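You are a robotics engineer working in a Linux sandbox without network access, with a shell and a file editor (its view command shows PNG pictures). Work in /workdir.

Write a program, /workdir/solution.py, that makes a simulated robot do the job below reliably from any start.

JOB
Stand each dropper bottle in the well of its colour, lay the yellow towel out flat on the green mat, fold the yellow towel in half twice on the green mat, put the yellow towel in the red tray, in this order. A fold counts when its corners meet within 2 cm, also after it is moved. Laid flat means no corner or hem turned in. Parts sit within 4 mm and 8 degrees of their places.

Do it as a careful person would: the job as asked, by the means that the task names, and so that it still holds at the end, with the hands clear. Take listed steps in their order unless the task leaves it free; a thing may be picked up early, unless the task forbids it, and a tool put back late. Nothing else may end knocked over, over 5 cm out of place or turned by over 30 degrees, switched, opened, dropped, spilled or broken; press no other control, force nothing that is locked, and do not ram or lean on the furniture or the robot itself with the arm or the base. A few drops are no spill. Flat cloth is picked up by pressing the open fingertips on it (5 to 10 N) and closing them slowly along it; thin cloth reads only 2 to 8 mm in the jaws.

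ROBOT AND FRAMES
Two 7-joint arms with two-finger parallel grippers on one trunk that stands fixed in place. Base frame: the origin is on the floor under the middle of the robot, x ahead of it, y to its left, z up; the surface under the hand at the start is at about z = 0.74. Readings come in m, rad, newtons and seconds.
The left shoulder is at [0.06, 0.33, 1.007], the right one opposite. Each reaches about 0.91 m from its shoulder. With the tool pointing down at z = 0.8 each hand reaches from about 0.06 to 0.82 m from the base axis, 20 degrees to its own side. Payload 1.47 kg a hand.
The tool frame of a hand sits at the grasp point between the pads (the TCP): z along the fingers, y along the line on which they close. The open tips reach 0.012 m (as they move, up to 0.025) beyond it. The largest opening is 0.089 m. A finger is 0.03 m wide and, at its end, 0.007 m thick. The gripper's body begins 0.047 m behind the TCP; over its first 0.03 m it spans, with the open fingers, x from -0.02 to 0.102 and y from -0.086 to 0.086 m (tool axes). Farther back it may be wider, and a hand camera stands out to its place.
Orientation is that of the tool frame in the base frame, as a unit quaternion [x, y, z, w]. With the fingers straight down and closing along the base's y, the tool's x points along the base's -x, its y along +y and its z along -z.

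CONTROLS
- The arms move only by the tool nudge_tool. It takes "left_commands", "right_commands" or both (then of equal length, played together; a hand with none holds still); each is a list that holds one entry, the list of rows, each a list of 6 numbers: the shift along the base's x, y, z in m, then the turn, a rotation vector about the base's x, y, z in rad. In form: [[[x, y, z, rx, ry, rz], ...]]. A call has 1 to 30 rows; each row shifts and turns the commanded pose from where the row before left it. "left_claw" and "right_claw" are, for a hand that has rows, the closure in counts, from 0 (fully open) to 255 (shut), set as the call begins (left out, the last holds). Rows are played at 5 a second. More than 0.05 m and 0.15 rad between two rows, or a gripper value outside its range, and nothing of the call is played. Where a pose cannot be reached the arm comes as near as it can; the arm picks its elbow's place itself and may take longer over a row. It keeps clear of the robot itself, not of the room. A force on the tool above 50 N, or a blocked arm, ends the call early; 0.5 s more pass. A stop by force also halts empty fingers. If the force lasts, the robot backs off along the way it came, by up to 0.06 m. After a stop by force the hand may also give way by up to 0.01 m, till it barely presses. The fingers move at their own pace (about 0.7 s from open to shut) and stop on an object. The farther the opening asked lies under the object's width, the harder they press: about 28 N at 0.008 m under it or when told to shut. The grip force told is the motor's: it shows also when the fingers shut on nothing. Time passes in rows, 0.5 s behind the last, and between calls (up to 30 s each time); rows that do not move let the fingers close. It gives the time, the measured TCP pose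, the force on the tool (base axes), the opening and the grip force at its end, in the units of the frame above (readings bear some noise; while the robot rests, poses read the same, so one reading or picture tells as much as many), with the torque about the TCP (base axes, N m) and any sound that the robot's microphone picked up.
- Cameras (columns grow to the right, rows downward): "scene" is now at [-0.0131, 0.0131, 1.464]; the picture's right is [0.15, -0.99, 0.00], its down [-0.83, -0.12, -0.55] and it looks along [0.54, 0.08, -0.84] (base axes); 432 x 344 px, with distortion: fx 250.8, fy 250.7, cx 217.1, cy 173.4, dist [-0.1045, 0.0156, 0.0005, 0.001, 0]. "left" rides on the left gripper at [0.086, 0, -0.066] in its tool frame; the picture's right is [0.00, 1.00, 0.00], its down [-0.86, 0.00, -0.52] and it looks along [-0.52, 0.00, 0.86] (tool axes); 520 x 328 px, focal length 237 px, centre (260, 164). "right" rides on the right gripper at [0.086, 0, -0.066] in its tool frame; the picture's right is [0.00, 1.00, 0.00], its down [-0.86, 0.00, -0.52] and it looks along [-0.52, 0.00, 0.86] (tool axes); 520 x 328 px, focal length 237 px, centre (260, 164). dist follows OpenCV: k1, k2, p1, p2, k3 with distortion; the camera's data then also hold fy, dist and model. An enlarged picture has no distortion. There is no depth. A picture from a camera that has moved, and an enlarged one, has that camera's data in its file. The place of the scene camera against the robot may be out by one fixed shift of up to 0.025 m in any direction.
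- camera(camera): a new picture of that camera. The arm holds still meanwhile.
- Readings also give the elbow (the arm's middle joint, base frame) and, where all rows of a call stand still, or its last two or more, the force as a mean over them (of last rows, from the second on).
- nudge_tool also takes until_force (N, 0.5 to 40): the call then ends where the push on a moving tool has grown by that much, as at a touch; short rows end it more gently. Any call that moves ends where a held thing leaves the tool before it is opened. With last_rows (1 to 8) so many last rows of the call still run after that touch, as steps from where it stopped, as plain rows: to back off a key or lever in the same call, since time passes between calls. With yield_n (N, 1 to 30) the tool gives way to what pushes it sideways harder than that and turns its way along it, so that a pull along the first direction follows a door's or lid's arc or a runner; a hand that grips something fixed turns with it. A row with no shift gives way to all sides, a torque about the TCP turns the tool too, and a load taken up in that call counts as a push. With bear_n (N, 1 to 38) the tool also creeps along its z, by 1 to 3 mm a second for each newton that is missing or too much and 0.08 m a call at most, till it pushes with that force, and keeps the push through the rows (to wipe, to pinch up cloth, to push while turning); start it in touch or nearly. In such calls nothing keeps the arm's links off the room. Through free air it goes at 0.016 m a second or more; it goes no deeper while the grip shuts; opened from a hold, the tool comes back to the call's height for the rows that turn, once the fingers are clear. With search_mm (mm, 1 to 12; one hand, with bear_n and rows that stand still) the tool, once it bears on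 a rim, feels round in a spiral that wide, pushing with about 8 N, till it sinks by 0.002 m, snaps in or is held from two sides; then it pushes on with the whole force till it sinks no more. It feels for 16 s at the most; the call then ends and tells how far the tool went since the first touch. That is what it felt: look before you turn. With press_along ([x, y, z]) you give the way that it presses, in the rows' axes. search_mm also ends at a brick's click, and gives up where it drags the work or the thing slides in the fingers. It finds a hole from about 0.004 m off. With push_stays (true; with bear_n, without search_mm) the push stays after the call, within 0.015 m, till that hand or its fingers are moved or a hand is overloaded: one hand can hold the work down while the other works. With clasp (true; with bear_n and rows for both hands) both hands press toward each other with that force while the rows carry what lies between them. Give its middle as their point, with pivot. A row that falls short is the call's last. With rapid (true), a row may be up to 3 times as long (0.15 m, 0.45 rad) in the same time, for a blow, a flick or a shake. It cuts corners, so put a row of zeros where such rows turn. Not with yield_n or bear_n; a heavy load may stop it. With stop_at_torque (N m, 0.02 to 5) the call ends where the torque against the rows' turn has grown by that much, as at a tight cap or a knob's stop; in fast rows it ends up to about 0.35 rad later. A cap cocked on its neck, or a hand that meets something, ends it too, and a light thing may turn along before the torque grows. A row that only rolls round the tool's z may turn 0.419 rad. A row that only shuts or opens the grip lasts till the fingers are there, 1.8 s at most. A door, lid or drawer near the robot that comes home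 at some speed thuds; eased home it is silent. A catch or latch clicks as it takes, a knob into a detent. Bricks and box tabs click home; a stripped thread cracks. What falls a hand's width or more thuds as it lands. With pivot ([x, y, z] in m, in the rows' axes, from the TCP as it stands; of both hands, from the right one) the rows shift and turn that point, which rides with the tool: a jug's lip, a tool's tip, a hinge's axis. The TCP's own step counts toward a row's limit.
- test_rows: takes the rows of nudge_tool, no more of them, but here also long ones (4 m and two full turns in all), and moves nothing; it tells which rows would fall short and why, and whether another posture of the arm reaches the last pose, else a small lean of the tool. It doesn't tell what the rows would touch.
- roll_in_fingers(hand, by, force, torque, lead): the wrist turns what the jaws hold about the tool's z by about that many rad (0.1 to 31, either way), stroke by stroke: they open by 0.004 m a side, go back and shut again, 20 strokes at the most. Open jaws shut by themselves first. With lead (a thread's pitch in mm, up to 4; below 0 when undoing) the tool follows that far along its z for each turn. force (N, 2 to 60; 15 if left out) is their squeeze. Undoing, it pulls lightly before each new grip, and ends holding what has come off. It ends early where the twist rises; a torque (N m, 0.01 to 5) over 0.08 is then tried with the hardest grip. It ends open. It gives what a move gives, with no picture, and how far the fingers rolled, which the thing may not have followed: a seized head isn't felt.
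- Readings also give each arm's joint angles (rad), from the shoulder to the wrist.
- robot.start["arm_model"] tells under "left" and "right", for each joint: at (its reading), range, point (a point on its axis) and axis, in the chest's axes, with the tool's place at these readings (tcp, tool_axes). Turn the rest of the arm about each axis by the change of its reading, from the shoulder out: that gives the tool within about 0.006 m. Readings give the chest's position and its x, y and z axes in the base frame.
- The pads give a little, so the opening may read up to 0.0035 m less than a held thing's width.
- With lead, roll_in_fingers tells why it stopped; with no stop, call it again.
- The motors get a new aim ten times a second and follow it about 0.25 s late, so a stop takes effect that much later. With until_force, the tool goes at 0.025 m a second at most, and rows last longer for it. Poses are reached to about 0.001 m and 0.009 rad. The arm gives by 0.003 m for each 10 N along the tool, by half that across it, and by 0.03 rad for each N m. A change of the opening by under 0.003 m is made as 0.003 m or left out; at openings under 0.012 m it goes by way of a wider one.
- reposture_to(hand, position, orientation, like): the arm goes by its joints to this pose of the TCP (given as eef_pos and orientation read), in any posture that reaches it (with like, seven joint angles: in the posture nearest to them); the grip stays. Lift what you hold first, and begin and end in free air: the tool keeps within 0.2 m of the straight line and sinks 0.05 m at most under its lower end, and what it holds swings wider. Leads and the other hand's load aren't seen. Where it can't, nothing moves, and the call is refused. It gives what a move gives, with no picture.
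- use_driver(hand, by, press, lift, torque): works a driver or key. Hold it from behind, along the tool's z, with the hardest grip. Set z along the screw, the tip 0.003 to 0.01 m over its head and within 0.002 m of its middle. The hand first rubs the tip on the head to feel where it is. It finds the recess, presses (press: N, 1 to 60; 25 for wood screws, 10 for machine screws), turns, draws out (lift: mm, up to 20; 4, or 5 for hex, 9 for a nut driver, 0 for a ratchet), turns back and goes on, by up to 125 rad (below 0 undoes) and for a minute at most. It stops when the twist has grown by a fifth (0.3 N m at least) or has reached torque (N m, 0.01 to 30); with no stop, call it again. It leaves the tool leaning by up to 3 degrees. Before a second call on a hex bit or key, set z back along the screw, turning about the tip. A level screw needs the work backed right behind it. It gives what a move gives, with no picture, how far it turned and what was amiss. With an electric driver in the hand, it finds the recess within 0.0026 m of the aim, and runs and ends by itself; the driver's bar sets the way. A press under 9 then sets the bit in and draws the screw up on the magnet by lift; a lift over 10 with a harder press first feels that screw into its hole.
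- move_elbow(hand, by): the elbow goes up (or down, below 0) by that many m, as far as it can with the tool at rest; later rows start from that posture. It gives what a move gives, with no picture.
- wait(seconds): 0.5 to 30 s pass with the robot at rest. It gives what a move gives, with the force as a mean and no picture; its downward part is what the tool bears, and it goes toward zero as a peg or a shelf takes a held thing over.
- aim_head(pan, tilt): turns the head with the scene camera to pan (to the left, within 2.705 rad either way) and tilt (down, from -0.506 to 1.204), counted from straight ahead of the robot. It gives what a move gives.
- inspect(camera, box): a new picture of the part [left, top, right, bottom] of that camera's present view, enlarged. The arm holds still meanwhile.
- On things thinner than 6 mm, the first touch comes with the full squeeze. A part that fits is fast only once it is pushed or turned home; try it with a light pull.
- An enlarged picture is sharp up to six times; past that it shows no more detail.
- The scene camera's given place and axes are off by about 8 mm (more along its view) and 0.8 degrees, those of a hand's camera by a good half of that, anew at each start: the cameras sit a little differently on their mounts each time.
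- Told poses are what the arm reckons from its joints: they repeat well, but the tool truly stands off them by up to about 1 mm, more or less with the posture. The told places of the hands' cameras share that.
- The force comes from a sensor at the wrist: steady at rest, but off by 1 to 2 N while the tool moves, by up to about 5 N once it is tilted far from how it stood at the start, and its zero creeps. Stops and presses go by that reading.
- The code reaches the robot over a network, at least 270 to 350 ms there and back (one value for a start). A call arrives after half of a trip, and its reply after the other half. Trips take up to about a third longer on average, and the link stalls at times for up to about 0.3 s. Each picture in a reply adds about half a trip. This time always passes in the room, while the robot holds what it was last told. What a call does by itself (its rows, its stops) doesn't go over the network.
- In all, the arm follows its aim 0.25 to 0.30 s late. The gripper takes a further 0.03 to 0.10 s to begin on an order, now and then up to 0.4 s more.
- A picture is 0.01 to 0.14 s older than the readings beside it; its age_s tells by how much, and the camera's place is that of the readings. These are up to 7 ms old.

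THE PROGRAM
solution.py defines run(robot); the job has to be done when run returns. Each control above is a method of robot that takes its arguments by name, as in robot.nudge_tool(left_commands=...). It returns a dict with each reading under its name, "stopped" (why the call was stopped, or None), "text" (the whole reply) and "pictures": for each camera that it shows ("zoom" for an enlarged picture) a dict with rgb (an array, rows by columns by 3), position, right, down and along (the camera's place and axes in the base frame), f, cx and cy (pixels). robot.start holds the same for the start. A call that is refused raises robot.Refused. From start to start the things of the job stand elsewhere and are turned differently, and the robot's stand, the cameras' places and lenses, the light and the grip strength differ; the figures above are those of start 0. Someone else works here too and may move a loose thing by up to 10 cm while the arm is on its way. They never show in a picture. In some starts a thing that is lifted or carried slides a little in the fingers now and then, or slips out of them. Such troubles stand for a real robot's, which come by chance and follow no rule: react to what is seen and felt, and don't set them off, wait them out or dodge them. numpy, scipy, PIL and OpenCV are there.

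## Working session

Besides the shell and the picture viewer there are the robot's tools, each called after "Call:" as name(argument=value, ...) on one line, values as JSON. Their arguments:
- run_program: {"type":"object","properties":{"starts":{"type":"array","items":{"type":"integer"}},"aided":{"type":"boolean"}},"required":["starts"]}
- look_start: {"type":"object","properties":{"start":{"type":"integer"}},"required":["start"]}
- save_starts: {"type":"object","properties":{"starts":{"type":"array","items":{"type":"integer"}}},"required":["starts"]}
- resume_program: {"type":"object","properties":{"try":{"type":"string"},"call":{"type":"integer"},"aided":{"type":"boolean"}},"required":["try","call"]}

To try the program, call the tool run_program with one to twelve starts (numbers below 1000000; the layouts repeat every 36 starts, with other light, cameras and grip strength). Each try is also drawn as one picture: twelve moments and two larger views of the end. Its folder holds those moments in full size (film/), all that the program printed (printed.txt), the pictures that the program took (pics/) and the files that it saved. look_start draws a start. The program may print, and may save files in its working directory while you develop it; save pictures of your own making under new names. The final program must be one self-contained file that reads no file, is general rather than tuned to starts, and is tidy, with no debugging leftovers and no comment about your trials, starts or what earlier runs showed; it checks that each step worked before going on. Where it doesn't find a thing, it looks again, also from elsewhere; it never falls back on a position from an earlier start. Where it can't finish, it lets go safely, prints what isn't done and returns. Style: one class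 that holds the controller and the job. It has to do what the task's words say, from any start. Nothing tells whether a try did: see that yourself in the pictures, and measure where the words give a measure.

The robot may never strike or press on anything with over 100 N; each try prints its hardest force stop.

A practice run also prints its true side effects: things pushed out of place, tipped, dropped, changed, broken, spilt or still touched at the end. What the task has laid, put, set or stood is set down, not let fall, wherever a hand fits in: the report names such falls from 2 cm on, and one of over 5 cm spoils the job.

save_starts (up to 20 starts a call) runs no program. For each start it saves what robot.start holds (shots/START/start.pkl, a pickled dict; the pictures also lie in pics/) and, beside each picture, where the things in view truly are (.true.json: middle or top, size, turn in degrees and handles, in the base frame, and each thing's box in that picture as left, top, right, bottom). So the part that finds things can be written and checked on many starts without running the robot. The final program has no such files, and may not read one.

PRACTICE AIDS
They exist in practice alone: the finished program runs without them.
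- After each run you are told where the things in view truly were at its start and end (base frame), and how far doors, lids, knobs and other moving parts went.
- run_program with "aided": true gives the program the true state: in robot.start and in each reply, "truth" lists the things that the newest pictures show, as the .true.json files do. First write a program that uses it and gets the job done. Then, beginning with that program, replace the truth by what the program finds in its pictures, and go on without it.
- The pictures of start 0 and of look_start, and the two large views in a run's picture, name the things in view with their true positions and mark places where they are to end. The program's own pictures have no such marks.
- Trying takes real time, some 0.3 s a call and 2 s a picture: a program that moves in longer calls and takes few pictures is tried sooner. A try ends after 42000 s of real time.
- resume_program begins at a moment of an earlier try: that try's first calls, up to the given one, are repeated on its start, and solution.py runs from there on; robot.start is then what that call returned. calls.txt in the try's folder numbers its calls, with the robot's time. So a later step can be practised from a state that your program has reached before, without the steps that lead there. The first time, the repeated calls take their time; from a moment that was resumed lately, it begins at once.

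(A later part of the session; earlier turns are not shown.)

View /workdir/dev/v.png

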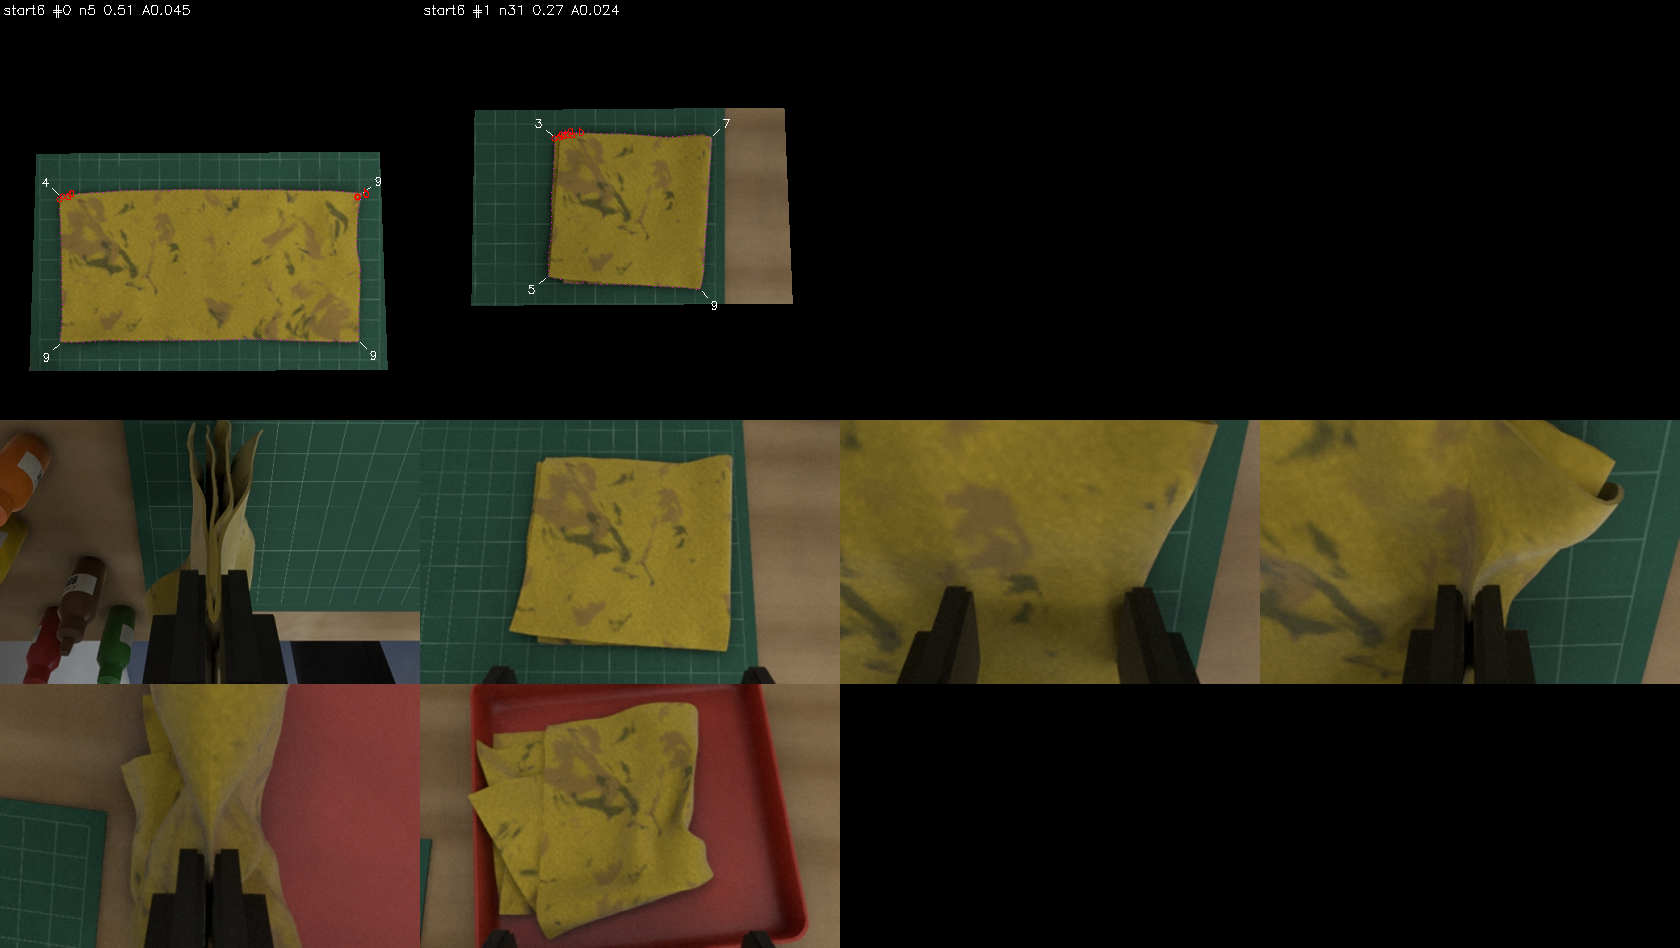

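```bash
cd /workdir; ls; ls src dev; wc -l src/*.py
```

```text
dev
m0.png
m1.png
pics
runs
shots
solution.py
src
start0
v.png
dev:
build.py
cal.py
dbg.py
e1.py
e2.py
e3.py
fake.py
g.py
geo.py
gv.py
kin.py
lib.py
m0.png
m1.png
m2.png
montage.py
off.py
ov.py
t.py
tile.py
tv.py
v.png
x1.py
x2.py
x3.py
x4.py
x5.py
x6.py

src:
core.py
fold.py
head.py
survey.py
towel.py
vision.py
  329 src/core.py
  132 src/fold.py
   40 src/head.py
  117 src/survey.py
  212 src/towel.py
   83 src/vision.py
  913 total
```

```bash
cd /workdir; cat src/head.py src/core.py
```

```text
"""Racks the dropper bottles, then spreads the towel, folds it twice and puts it in the tray."""
from itertools import combinations, product

import cv2
import numpy as np
from scipy import ndimage
from scipy.optimize import least_squares, linear_sum_assignment, minimize
from scipy.spatial.transform import Rotation

HANDS = ('left', 'right')
SIDE = {'left': 1.0, 'right': -1.0}
UP = np.array([0.0, 0.0, 1.0])
RED, GREEN, BLUE = range(3)
JAW_SPAN = 0.089
CAMERA_AT = np.array([0.086, 0.0, -0.066])  # in the tool frame
SIGHT = 0.32                                # tool tilt at which its camera has a clear view straight down
# Balls that enclose a hand: x, y, z in the tool frame, and radius.
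HAND_BALLS = np.array([
    [0, 0, -0.02, 0.022], [0, 0.035, -0.06, 0.022], [0, -0.035, -0.06, 0.022],
    [0, 0.025, -0.1, 0.036], [0, -0.025, -0.1, 0.036], [0, 0, -0.15, 0.045],
    [-0.05, 0, -0.11, 0.028], [0.086, 0, -0.068, 0.022], [0.06, 0, -0.1, 0.015]])
TOWEL_SIDE = 0.3
PINCH = 0.043                                # opening for a pinch of cloth


class Job:
    """The controller of the two arms, and the job done with it."""

    def __init__(self, robot):
        self.robot = robot
        self.state = robot.start
        self.model = {hand: self.read_model(hand) for hand in HANDS}
        self.mount = {hand: np.eye(4) for hand in HANDS}
        self.lens = {hand: self.read_lens(hand) for hand in HANDS}
        self.table_z = 0.74
        self.mat_z = 0.742
        self.wall_y = self.model['left']['point'][0, 1] + 0.16  # taken as near until it is seen
        self.boxes = []
        self.wood = None
        self.mat = self.mat_size = self.mat_yaw = None

    # ------------------------------------------------------------------ poses

    @staticmethod
    def frame(place, yaw=0.0, tilt=0.0):
        """Tool pointing down, its camera side towards yaw, its fingers tilted that way."""
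        pose = np.eye(4)
        pose[:3, :3] = Rotation.from_euler('ZYX', [yaw, -tilt, np.pi]).as_matrix()
        pose[:3, 3] = place
        return pose

    @staticmethod
    def moved(pose, shift=(0, 0, 0), turn=(0, 0, 0), to=None):
        """The pose shifted (or put at a place) and turned about the base's axes."""
        new = pose.copy()
        new[:3, :3] = Rotation.from_rotvec(turn).as_matrix() @ pose[:3, :3]
        new[:3, 3] = (pose[:3, 3] if to is None else np.asarray(to)) + shift
        return new

    @staticmethod
    def step(a, b):
        """Shift and rotation vector from pose(s) a to pose(s) b."""
        turn = Rotation.from_matrix(b[..., :3, :3] @ np.swapaxes(a[..., :3, :3], -1, -2))
        return np.concatenate([b[..., :3, 3] - a[..., :3, 3], turn.as_rotvec()], -1)

    @staticmethod
    def unit(vector):
        return vector / (np.linalg.norm(vector, axis=-1, keepdims=True) + 1e-12)

    @staticmethod
    def heading(vector):
        return np.arctan2(vector[1], vector[0])

    @staticmethod
    def towards(angle):
        return np.array([np.cos(angle), np.sin(angle)])

    @staticmethod
    def wrapped(angle):
        return (angle + np.pi) % (2 * np.pi) - np.pi

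    @staticmethod
    def tip_reach(opening):
        """How far the finger tips stand beyond the TCP."""
        return 0.025 - 0.013 * (opening / JAW_SPAN) ** 3

    def pose(self, hand):
        pose = np.eye(4)
        pose[:3, :3] = Rotation.from_quat(self.state[hand + '_orientation']).as_matrix()
        pose[:3, 3] = self.state[hand + '_eef_pos']
        return pose

    def joints(self, hand):
        return np.array(self.state[hand + '_joint angles'])

    def width(self, hand):
        return self.state[hand + '_width']

    def force(self, hand):
        return np.array(self.state[hand + '_ft_force'])

    # ------------------------------------------------------------- kinematics

    def read_model(self, hand):
        start = self.robot.start
        model = {key: np.array(value, float) for key, value in start['arm_model'][hand].items()}
        model['point'] += start['chest position']
        model['tcp'] += start['chest position']
        model['axis'] = self.unit(model['axis'])
        model['tool_axes'] = Rotation.from_matrix(model['tool_axes'].T).as_matrix()
        return model

    def forward(self, hand, q):
        """Joint points, joint axes and tool poses for a stack of postures."""
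        model = self.model[hand]
        turn, shift = np.tile(np.eye(3), (len(q), 1, 1)), np.zeros((len(q), 3))
        points, axes = np.zeros((2, len(q), 7, 3))
        for j in range(7):
            points[:, j] = turn @ model['point'][j] + shift
            axes[:, j] = turn @ model['axis'][j]
            spin = Rotation.from_rotvec(axes[:, j] * (q[:, [j]] - model['at'][j])).as_matrix()
            turn = spin @ turn
            shift = np.einsum('nij,nj->ni', spin, shift - points[:, j]) + points[:, j]
        tool = np.tile(np.eye(4), (len(q), 1, 1))
        tool[:, :3, :3] = turn @ model['tool_axes']
        tool[:, :3, 3] = turn @ model['tcp'] + shift
        return points, axes, tool

    def inverse(self, hand, q, poses, swivel=None, rounds=3):
        """Postures near q for the poses, and the misses. Swivel swings the elbow inwards."""
        low, high = self.model[hand]['range'].T
        scale = np.array([1, 1, 1, 0.3, 0.3, 0.3])
        for _ in range(rounds):
            points, axes, tool = self.forward(hand, q)
            error = self.step(tool, poses) * scale
            miss = np.linalg.norm(error, axis=1)
            slope = np.concatenate([np.cross(axes, tool[:, None, :3, 3] - points), axes], 2) * scale
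            if swivel is not None:
                line = self.unit(points[:, 4] - points[:, 0])
                inward = self.unit(np.cross(line, UP)) * SIDE[hand]
                upward = np.cross(inward, line) * SIDE[hand]
                a, b = (((points[:, 3] - points[:, 0]) * v).sum(1, keepdims=True) for v in (inward, upward))
                across = (inward * b - upward * a) / (a * a + b * b)
                swing = (np.cross(axes, points[:, [3]] - points) * across[:, None]).sum(2, keepdims=True)
                swing[:, 3:] = 0
                slope = np.concatenate([slope, 0.1 * swing], 2)
                error = np.c_[error, 0.1 * (swivel - np.arctan2(a, b)[:, 0])]
            normal = slope.transpose(0, 2, 1) @ slope + 1e-4 * np.eye(error.shape[1])
            change = (slope @ np.linalg.solve(normal, error[..., None]))[..., 0]
            change *= np.minimum(1, 0.4 / (np.abs(change).max(1, keepdims=True) + 1e-9))
            q = np.clip(q + change, low, high)
        return q, miss

    def follow(self, hand, q, paths, parts=6):
        """The postures an arm runs through along straight paths, and its worst miss."""
        trail, worst = [q], np.zeros(len(q))
        for k in range(paths.shape[1] - 1):
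            step = self.step(paths[:, k], paths[:, k + 1])
            for share in np.arange(1, parts + 1) / parts:
                poses = paths[:, k].copy()
                poses[:, :3, 3] += share * step[:, :3]
                poses[:, :3, :3] = Rotation.from_rotvec(share * step[:, 3:]).as_matrix() @ poses[:, :3, :3]
                q, miss = self.inverse(hand, q, poses, rounds=4)
                worst = np.maximum(worst, miss)
                trail.append(q)
        return np.stack(trail, 1), worst

    def balls(self, hand, q):
        """Balls (x, y, z, radius) around an arm: base to forearm, wrist, then hand."""
        points, axes, tool = self.forward(hand, q.reshape(-1, 7))
        shoulder, elbow, wrist, flange = (points[:, j] for j in (0, 3, 4, 6))
        hub, bulge, back, cheek = (SIDE[hand] * axes[:, j] for j in (1, 3, 4, 5))
        arm = [(shoulder - 0.2 * UP, 0.065), (shoulder - 0.1 * UP, 0.065), (shoulder, 0.065),
               (shoulder + 0.055 * hub, 0.06), ((shoulder + elbow) / 2, 0.06), (elbow, 0.06),
               (elbow + 0.08 * bulge, 0.062), (wrist + 0.27 * back + 0.055 * bulge, 0.062),
               (wrist + 0.17 * back, 0.055), (wrist + 0.08 * back + 0.04 * cheek, 0.045),
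               (wrist + 0.055 * cheek, 0.05), (wrist, 0.05), (flange - 0.11 * tool[:, :3, 2], 0.045),
               (flange - 0.04 * tool[:, :3, 2], 0.045)]
        arm += [(tool[:, :3, :3] @ ball[:3] + tool[:, :3, 3], ball[3]) for ball in HAND_BALLS]
        balls = np.stack([np.c_[centre, np.full(len(centre), radius)] for centre, radius in arm], 1)
        return balls.reshape(q.shape[:-1] + balls.shape[1:])

    @staticmethod
    def gap(a, b):
        """The least distance between two sets of balls."""
        a, b = a[..., :, None, :], b[..., None, :, :]
        return (np.linalg.norm(a[..., :3] - b[..., :3], axis=-1) - a[..., 3] - b[..., 3]).min((-1, -2))

    @staticmethod
    def squeeze(room, least, easy):
        """A cost that is zero with easy room, one with the least, and prohibitive below."""
        return np.clip((easy - room) / (easy - least), 0, None) ** 2 + 100 * (room < least)

    def strain(self, hand, q, balls):
        """The cost of postures for being near joint limits, the room or the robot itself."""
        low, high = self.model[hand]['range'].T
        centres, radii = balls[..., :3], balls[..., 3]
        cost = self.squeeze(np.minimum(q - low, high - q).min(-1), 0.15, 0.75)
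        cost += self.squeeze(q[..., 3], 0.6, 0.9)
        cost += self.squeeze(self.gap(balls[..., :5, :], balls[..., 9:, :]), 0.005, 0.04)
        mast = np.linalg.norm(centres[..., :2] - [-0.04, 0], axis=-1) - radii - 0.05
        cost += self.squeeze(mast.min(-1), 0.0, 0.03)
        cost += self.squeeze((centres[..., 4:, 2] - radii[..., 4:]).min(-1) - self.table_z, 0.003, 0.01)
        cost += self.squeeze(self.wall_y - (centres[..., 1] + radii).max(-1), 0.004, 0.035)
        for near, far in self.boxes:
            outside = np.maximum(np.maximum(near - centres, centres - far), 0)
            cost += self.squeeze((np.linalg.norm(outside, axis=-1) - radii).min(-1), 0.002, 0.015)
        return cost

    def in_reach(self, hand, pose):
        """The pose, its tool tipped away from the shoulder as far as the reach demands."""
        shoulder = self.model[hand]['point'][0]
        axis = self.unit(np.cross(pose[:3, 3] - shoulder, UP))
        for angle in np.arange(0, 1.4, 0.05):
            tipped = self.moved(pose, turn=axis * angle)
            along = tipped[:3, 2]
            span = tipped[:3, 3] - 0.247 * along - shoulder
            if np.hypot(span @ along, np.linalg.norm(np.cross(span, along)) - 0.076) < 0.615:
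                break
        return tipped

    # --------------------------------------------------------------- planning

    def rate(self, hand, paths, costs):
        """Rates each path from several postures; the first of each is the one rows lead to."""
        paths, now = np.array(paths), self.joints(hand)
        count = len(paths)
        lead = np.stack([np.tile(self.pose(hand), (count, 1, 1)), paths[:, 0]], 1)
        by_rows, miss = self.follow(hand, np.tile(now, (count, 1)), lead, parts=10)
        entries, misses = [by_rows], [miss]
        swivels = (0.35, 0.7, 1.05) if hand == 'left' else (-0.4, 0.0, 0.5)
        for swivel, bend in product(swivels, (-1, 1)):
            seed = np.array([1.4 * bend * np.sign(swivel), 0.6 * bend, -1.4 * bend * np.sign(swivel), 1.9, 0, 1.3, 0])
            q, miss = self.inverse(hand, np.tile(seed, (count, 1)), paths[:, 0], swivel, rounds=18)
            entries.append(now + np.linspace(0, 1, 11)[:, None] * (q - now)[:, None])
            misses.append(miss)
        entry, miss = np.concatenate(entries), np.concatenate(misses)
        index = np.tile(np.arange(count), len(entries))
        by_joints = np.arange(len(index)) >= count
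        keep = miss < 0.002
        entry, index, by_joints = entry[keep], index[keep], by_joints[keep]
        if not len(index):
            return []
        trail, miss = self.follow(hand, entry[:, -1], paths[index])
        balls, entry_balls = self.balls(hand, trail), self.balls(hand, entry)
        on_entry = self.strain(hand, entry, entry_balls)
        heights = entry_balls[:, :, -len(HAND_BALLS), 2]
        sag = heights[:, [0, -1]].min(1) - heights.min(1)
        cost = (np.asarray(costs)[index] + self.strain(hand, trail, balls).max(1) + 100 * (miss > 0.002)
                + 0.3 * np.maximum(on_entry.max(1) - on_entry[:, 0], 0) + 30 * (sag > 0.035)
                + 0.15 * by_joints + 0.02 * np.abs(entry[:, -1] - now).sum(1))
        return [dict(index=index[k], path=paths[index[k]], posture=entry[k, -1], by_joints=by_joints[k],
                     cost=cost[k], balls=balls[k], entry=entry_balls[k]) for k in np.argsort(cost)[:40]]

    def plan(self, choices):
        """Picks for each hand one of its (paths, costs), clear of the other arm; None if none is."""
        rated = {hand: [option for option in self.rate(hand, *choices[hand]) if option['cost'] < 25]
                 for hand in choices}
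        best, least = None, 25.0
        for options in product(*rated.values()):
            plan = dict(zip(rated, options))
            cost = sum(option['cost'] for option in options)
            if cost >= least:
                continue
            left, right = (plan.get(hand) or dict.fromkeys(
                ('entry', 'balls'), self.balls(hand, self.joints(hand)[None])) for hand in HANDS)
            cost += self.squeeze(self.gap(left['balls'], right['balls']).min(), 0.004, 0.04)
            left_first = min(self.gap(left['entry'], right['entry'][:1]).min(),
                             self.gap(left['entry'][-1:], right['entry']).min())
            right_first = min(self.gap(left['entry'][:1], right['entry']).min(),
                              self.gap(left['entry'], right['entry'][-1:]).min())
            cost += 0.3 * self.squeeze(max(left_first, right_first), 0.004, 0.04)
            if cost < least:
                order = HANDS if left_first > right_first else HANDS[::-1]
                best, least = {hand: plan[hand] for hand in order if hand in plan}, cost
        return best

    def enter(self, plan, opening=None):
        """Brings the hands to the first poses of a plan, in the planned postures."""
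        for hand, option in plan.items():
            first = option['path'][0]
            if option['by_joints']:
                self.reposture(hand, first, option['posture'])
            if not self.move({hand: [first]}, opening=opening):
                return False
        return True

    def travel(self, hand, poses, costs=None, opening=None):
        """Takes a free hand to the easiest of the poses."""
        plan = self.plan({hand: ([[pose] for pose in poses], costs or [0.0] * len(poses))})
        return plan is not None and self.enter(plan, opening)

    # ----------------------------------------------------------------- motion

    def call(self, control, **arguments):
        reply = getattr(self.robot, control)(**arguments)
        if 'left_eef_pos' in reply:
            self.state = reply
        return reply

    def reposture(self, hand, pose, posture):
        try:
            self.call('reposture_to', hand=hand, position=pose[:3, 3].tolist(), like=posture.tolist(),
                      orientation=Rotation.from_matrix(pose[:3, :3]).as_quat().tolist())
        except self.robot.Refused:
            return False
        return not self.state['stopped']

    def play(self, rows, opening=None, **options):
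        """Plays rows for one or both hands; False if a call was cut short."""
        for first in range(0, len(next(iter(rows.values()))), 30):
            arguments = dict(options)
            for hand in rows:
                arguments[hand + '_commands'] = [np.asarray(rows[hand][first:first + 30], float).tolist()]
                if opening is not None:
                    arguments[hand + '_claw'] = int(np.clip(round(255 * (1 - opening / JAW_SPAN)), 0, 255))
            reply = self.call('nudge_tool', **arguments)
            if reply['stopped'] or 'out of reach' in reply['text']:
                return False
        return True

    def move(self, paths, speed=0.24, settle=0, **options):
        """Moves the hands together in straight lines through their poses."""
        steps = {hand: self.step(np.array([self.pose(hand), *path[:-1]]), np.array(path))
                 for hand, path in paths.items()}
        stack = np.array(list(steps.values()))
        counts = np.maximum(np.linalg.norm(stack[..., :3], axis=-1) / (0.2 * speed),
                            np.linalg.norm(stack[..., 3:], axis=-1) / 0.14).max(0)
        counts = np.maximum(np.ceil(counts), 1).astype(int)
        rows = {hand: np.r_[np.repeat(step / counts[:, None], counts, 0), np.zeros((settle, 6))]
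                for hand, step in steps.items()}
        return self.play(rows, **options)

    def leave(self, paths, speed=0.1):
        """Moves hands away from what they have let go of, also where its leaving ends a call."""
        for k in range(len(next(iter(paths.values())))):
            leg = {hand: path[k:k + 1] for hand, path in paths.items()}
            if not self.move(leg, speed) and 'left the tool' in self.state['text']:
                self.move(leg, speed)

    def shift(self, hands, by, **options):
        return self.move({hand: [self.moved(self.pose(hand), by)] for hand in hands}, **options)

    def stay(self, hands, rows=1, **options):
        return self.play({hand: np.zeros((rows, 6)) for hand in hands}, **options)

    def park(self, hand):
        """Lifts a free hand and takes it to its own side, out of the other's way."""
        self.rise([hand])
        place = np.array([0.33, 0.3 if hand == 'left' else -0.4, 1.08])
        if np.linalg.norm(self.pose(hand)[:3, 3] - place) > 0.02:
            self.travel(hand, [self.frame(place, yaw) for yaw in (0.0, -0.6, 0.6)], [0.0, 0.1, 0.1])

    def rise(self, hands, height=0.2):
        low = [hand for hand in hands if self.pose(hand)[2, 3] < self.table_z + height - 0.01]
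        if low:
            tops = {hand: self.moved(self.pose(hand), to=[*self.pose(hand)[:2, 3], self.table_z + height])
                    for hand in low}
            self.move({hand: [self.in_reach(hand, top)] for hand, top in tops.items()})

    def unfold_arms(self):
        """Swings the left elbow away from the wall, then turns both hands' cameras outwards."""
        pose = self.pose('left')
        elbow = self.state['left_elbow']
        if elbow[1] > 0.25:
            posture, _ = self.inverse('left', self.joints('left')[None], pose[None], 0.5, rounds=18)
            self.reposture('left', pose, posture[0])
        self.park('right')
        self.park('left')
```

```bash
cd /workdir; cat src/vision.py src/survey.py
```

```text
    # ----------------------------------------------------------------- vision

    def shoot(self, camera, box=None):
        """A new picture, with its camera's told frame (right, down, along, place)."""
        if box is None:
            picture = self.call('camera', camera=camera)['pictures'][camera]
        else:
            picture = self.call('inspect', camera=camera, box=[int(v) for v in box])['pictures']['zoom']
        told = np.eye(4)
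        told[:3, :3] = Rotation.from_matrix(
            np.column_stack([picture[key] for key in ('right', 'down', 'along')])).as_matrix()
        told[:3, 3] = picture['position']
        return dict(picture, told=told, camera=camera)

    def eye(self, picture):
        """Where the picture's camera truly stood."""
        return picture['told'] @ self.mount.get(picture['camera'], np.eye(4))

    def project(self, picture, points):
        eye = self.eye(picture)
        local = (np.asarray(points) - eye[:3, 3]) @ eye[:3, :3]
        flat = local[..., :2] / np.maximum(local[..., 2:], 1e-3)
        if 'dist' in picture:
            radius = np.minimum((flat ** 2).sum(-1, keepdims=True), 3.0)
            flat = flat * (1 + picture['dist'][0] * radius + picture['dist'][1] * radius ** 2)
        return flat * picture['f'] + [picture['cx'] - 0.5, picture['cy'] - 0.5]

    def cast(self, picture, pixels, height):
        """Where the rays through pixels of an undistorted picture meet a level plane."""
        eye = self.eye(picture)
        flat = (np.asarray(pixels, float) - [picture['cx'] - 0.5, picture['cy'] - 0.5]) / picture['f']
        rays = np.concatenate([flat, np.ones(flat.shape[:-1] + (1,))], -1) @ eye[:3, :3].T
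        return eye[:3, 3] + rays * (height - eye[2, 3]) / rays[..., 2:]

    def sample(self, picture, points, image=None):
        """The picture's colours at points in space; NaN where it does not show them."""
        image = picture['rgb'].astype(np.float32) if image is None else image
        pixels = self.project(picture, points).astype(np.float32)
        grid = pixels.reshape(-1, pixels.shape[-2], 2)
        values = cv2.remap(image, grid[..., 0], grid[..., 1], cv2.INTER_LINEAR,
                           borderMode=cv2.BORDER_CONSTANT, borderValue=(np.nan,) * 4)
        return values.reshape(pixels.shape[:-1] + image.shape[2:])

    def in_sight(self, picture, points):
        """Which points a hand camera's plain picture shows clear of its rim and the open fingers."""
        u, v = np.moveaxis(self.project(picture, points) - [picture['cx'], picture['cy']], -1, 0)
        return ((np.abs(u) < picture['cx'] - 4) & (np.abs(v) < picture['cy'] - 4)
                & ((v < 0.18 * picture['f']) | (np.abs(u) < 0.3 * picture['f'])))

    @staticmethod
    def grid(centre, half, cell, height):
        """Points of a level raster: rows run along x, columns along y."""
        half = np.broadcast_to(half, 2)
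        x, y = (centre[k] + np.arange(-half[k], half[k], cell) for k in (0, 1))
        return np.stack([*np.meshgrid(x, y, indexing='ij'), np.full((len(x), len(y)), height)], -1)

    def vantage(self, target, distance, yaw, tilt):
        """The tool pose whose camera has the target in the clear part of its view."""
        pose = self.frame(target, yaw, tilt)
        sight = np.array([-np.sin(SIGHT), 0, np.cos(SIGHT)])
        return self.moved(pose, -pose[:3, :3] @ (CAMERA_AT + distance * sight))

    def look_at(self, hand, target, distance, yaws=(0.0,), tilts=(SIGHT,)):
        """Aims a hand's camera, preferring the yaws and tilts named first."""
        choices = list(product(enumerate(yaws), enumerate(tilts)))
        poses = [self.vantage(target, distance, yaw, tilt) for (_, yaw), (_, tilt) in choices]
        return self.travel(hand, poses, [0.4 * (i + j) for (i, _), (j, _) in choices], opening=JAW_SPAN)

    def enlarge(self, hand, points):
        """An enlarged picture of the part of a hand camera's view that holds the points."""
        lens = self.lens[hand]
        told = self.pose(hand) @ lens['told']
        pixels = self.project(dict(lens, told=told), points).reshape(-1, 2)
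        size = np.array(lens['rgb'].shape[1::-1])
        half = size * np.clip((np.ptp(pixels, axis=0) / size).max() / 2, 1 / 12, 1 / 2)
        middle = np.clip((pixels.min(0) + pixels.max(0)) / 2, half, size - half)
        return self.shoot(hand, [*(middle - half), *(middle + half)])

    def read_lens(self, hand):
        """A hand camera's data, with its told frame in the tool's."""
        picture = self.shoot(hand)
        return dict(picture, told=np.linalg.inv(self.pose(hand)) @ picture['told'])

    # ----------------------------------------------------------------- survey

    @staticmethod
    def ratio(colours, a, b):
        """How much one colour channel outweighs another, from -1 to 1."""
        return (colours[..., a] - colours[..., b]) / (colours[..., a] + colours[..., b] + 6)

    @staticmethod
    def largest(mask):
        """The largest patch of a mask, its holes filled."""
        labels, count = ndimage.label(mask)
        if not count:
            return mask
        return ndimage.binary_fill_holes(labels == 1 + np.argmax(np.bincount(labels.ravel())[1:]))

    @staticmethod
    def rectangle(points):
        """Centre, sides and yaw (within 45 degrees) of the least rectangle around points."""
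        centre, sides, angle = cv2.minAreaRect(np.float32(points[:, :2] * 1000))
        quarters = round(angle / 90)
        sides = sides[::-1] if quarters % 2 else sides
        return np.array(centre) / 1000, np.array(sides) / 1000, np.radians(angle - 90 * quarters)

    def spot_mat(self, picture):
        """Finds the mat roughly."""
        points = self.grid([0.6, 0.1], [0.55, 0.7], 0.004, self.mat_z)
        colours = self.sample(picture, points)
        green = (self.ratio(colours, GREEN, RED) > 0.12) & (self.ratio(colours, GREEN, BLUE) > -0.02)
        green = self.largest(ndimage.binary_opening(ndimage.binary_closing(green), iterations=3))
        if green.sum() * 0.004 ** 2 < 0.04:
            return False
        self.mat, self.mat_size, self.mat_yaw = self.rectangle(points[green])
        return True

    def mat_edges(self, picture, reach):
        """Pixels on the mat's four edges, and for each the number of its edge."""
        found, sides = [], []
        across = np.arange(-reach - 0.006, reach + 0.006, 0.0005)
        for side in range(4):
            out = self.towards(self.mat_yaw + side * np.pi / 2)
            along = np.linspace(-0.47, 0.47, 30)[:, None] * self.mat_size[1 - side % 2] * [-out[1], out[0]]
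            places = (self.mat + along)[:, None] + (self.mat_size[side % 2] / 2 + across)[:, None] * out
            points = np.concatenate([places, np.full(places.shape[:2] + (1,), self.mat_z)], -1)
            for line, colours in zip(points, self.sample(picture, points)):
                green = np.nan_to_num(self.ratio(colours, GREEN, RED))
                k = 12 + np.argmax(np.convolve(green, np.repeat([-1, 1], 12), 'valid')[:-1])
                inner, outer = colours[k - 12:k - 6].mean(0), colours[k + 6:k + 12].mean(0)
                if (self.ratio(inner, GREEN, RED) > 0.1 and outer[RED] > 1.5 * inner[RED]
                        and -0.25 < self.ratio(outer, GREEN, RED) < -0.02):
                    share = (outer[RED] - colours[k - 6:k + 6, RED]) / (outer[RED] - inner[RED])
                    offset = np.clip(share, 0, 1).sum() - 6.5
                    found.append(self.project(picture, line[k] + offset * (line[1] - line[0])))
                    sides.append(side)
        return np.reshape(found, (-1, 2)), np.array(sides, int)

    def calibrate(self, pictures):
        """Fits the mat and how the hand cameras truly sit to the mat's edges in all pictures."""
        def adopt(values):
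            self.mat, self.mat_size, self.mat_yaw, self.mat_z = values[:2], values[2:4], values[4], values[5]
            for hand, error in zip(HANDS, values[6:].reshape(2, 6)):
                self.mount[hand] = self.moved(np.eye(4), error[:3], error[3:])

        def misfit(values):
            adopt(values)
            errors = [values[6:] / np.tile(np.repeat([0.005, 0.008], 3), 2), (values[:6] - guess) / 0.05]
            for picture, (pixels, sides) in zip(pictures, edges):
                points = self.cast(picture, pixels, self.mat_z)
                out = self.towards(self.mat_yaw + sides * np.pi / 2).T
                errors.append((((points[:, :2] - self.mat) * out).sum(1) - self.mat_size[sides % 2] / 2) / 0.002)
            return np.concatenate(errors)

        guess = np.r_[self.mat, self.mat_size, self.mat_yaw, self.mat_z]
        values = np.r_[guess, np.zeros(12)]
        for reach in (0.06, 0.02, 0.004):
            edges = [self.mat_edges(picture, reach) for picture in pictures]
            fit = least_squares(misfit, values, loss='soft_l1', f_scale=0.5, x_scale=0.01)
            values = fit.x
            adopt(values)
        self.table_z = self.mat_z - 0.002
        return np.median(np.abs(fit.fun[18:])) * 0.002 if len(fit.fun) > 60 else np.inf

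    def find_wall(self, picture):
        """The wall stands just behind the table's left edge."""
        points = self.grid(self.mat + [0, 0.42], [0.16, 0.2], 0.002, self.table_z)
        wood = np.ma.median(np.ma.masked_invalid(self.ratio(self.sample(picture, points), RED, BLUE)), 0)
        drop = np.convolve(wood.filled(np.nan), np.repeat([-1, 1], 6) / 6, 'valid')
        if np.nanmax(drop) > 0.08:
            self.wall_y = points[0, np.nanargmax(drop) + 6, 1] + 0.017

    def survey(self):
        """Finds the mat and the wall, and calibrates both hand cameras on the way."""
        self.unfold_arms()
        for pan, tilt in ((None, None), (0.1, 0.95), (-0.4, 0.9), (0.5, 0.9)):
            if pan is not None:
                self.call('aim_head', pan=pan, tilt=tilt)
            if self.spot_mat(self.shoot('scene')):
                break
        else:
            return False
        pictures = []
        for hand in ('right', 'left'):
            for (x, y), distance, yaws, tilts in (
                    ((0, 0.12), 0.42, (0,), (SIGHT, 0.55, 0.8)),
                    ((0.08, -0.1), 0.33, (-1.4, -1.0, -0.6), (SIGHT, 0.6)),
                    ((0.08, 0.0), 0.3, (0,), (0.9, 0.7, 0.5)),
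                    ((-0.08, 0.0), 0.3, (1.4, 1.0, 0.6), (SIGHT, 0.6)),
                    ((0.1, 0.18), 0.28, (0, -0.3), (SIGHT, 0.55, 0.8))):
                target = [*(self.mat + [x, y * SIDE[hand]]), self.mat_z]
                if self.look_at(hand, target, distance, np.multiply(yaws, SIDE[hand]), tilts):
                    pictures.append(self.shoot(hand))
            if hand == 'right':
                self.park(hand)
        if self.calibrate(pictures) > 0.0015:
            return False
        self.find_wall(next(picture for picture in pictures if picture['camera'] == 'left'))
        return True
```

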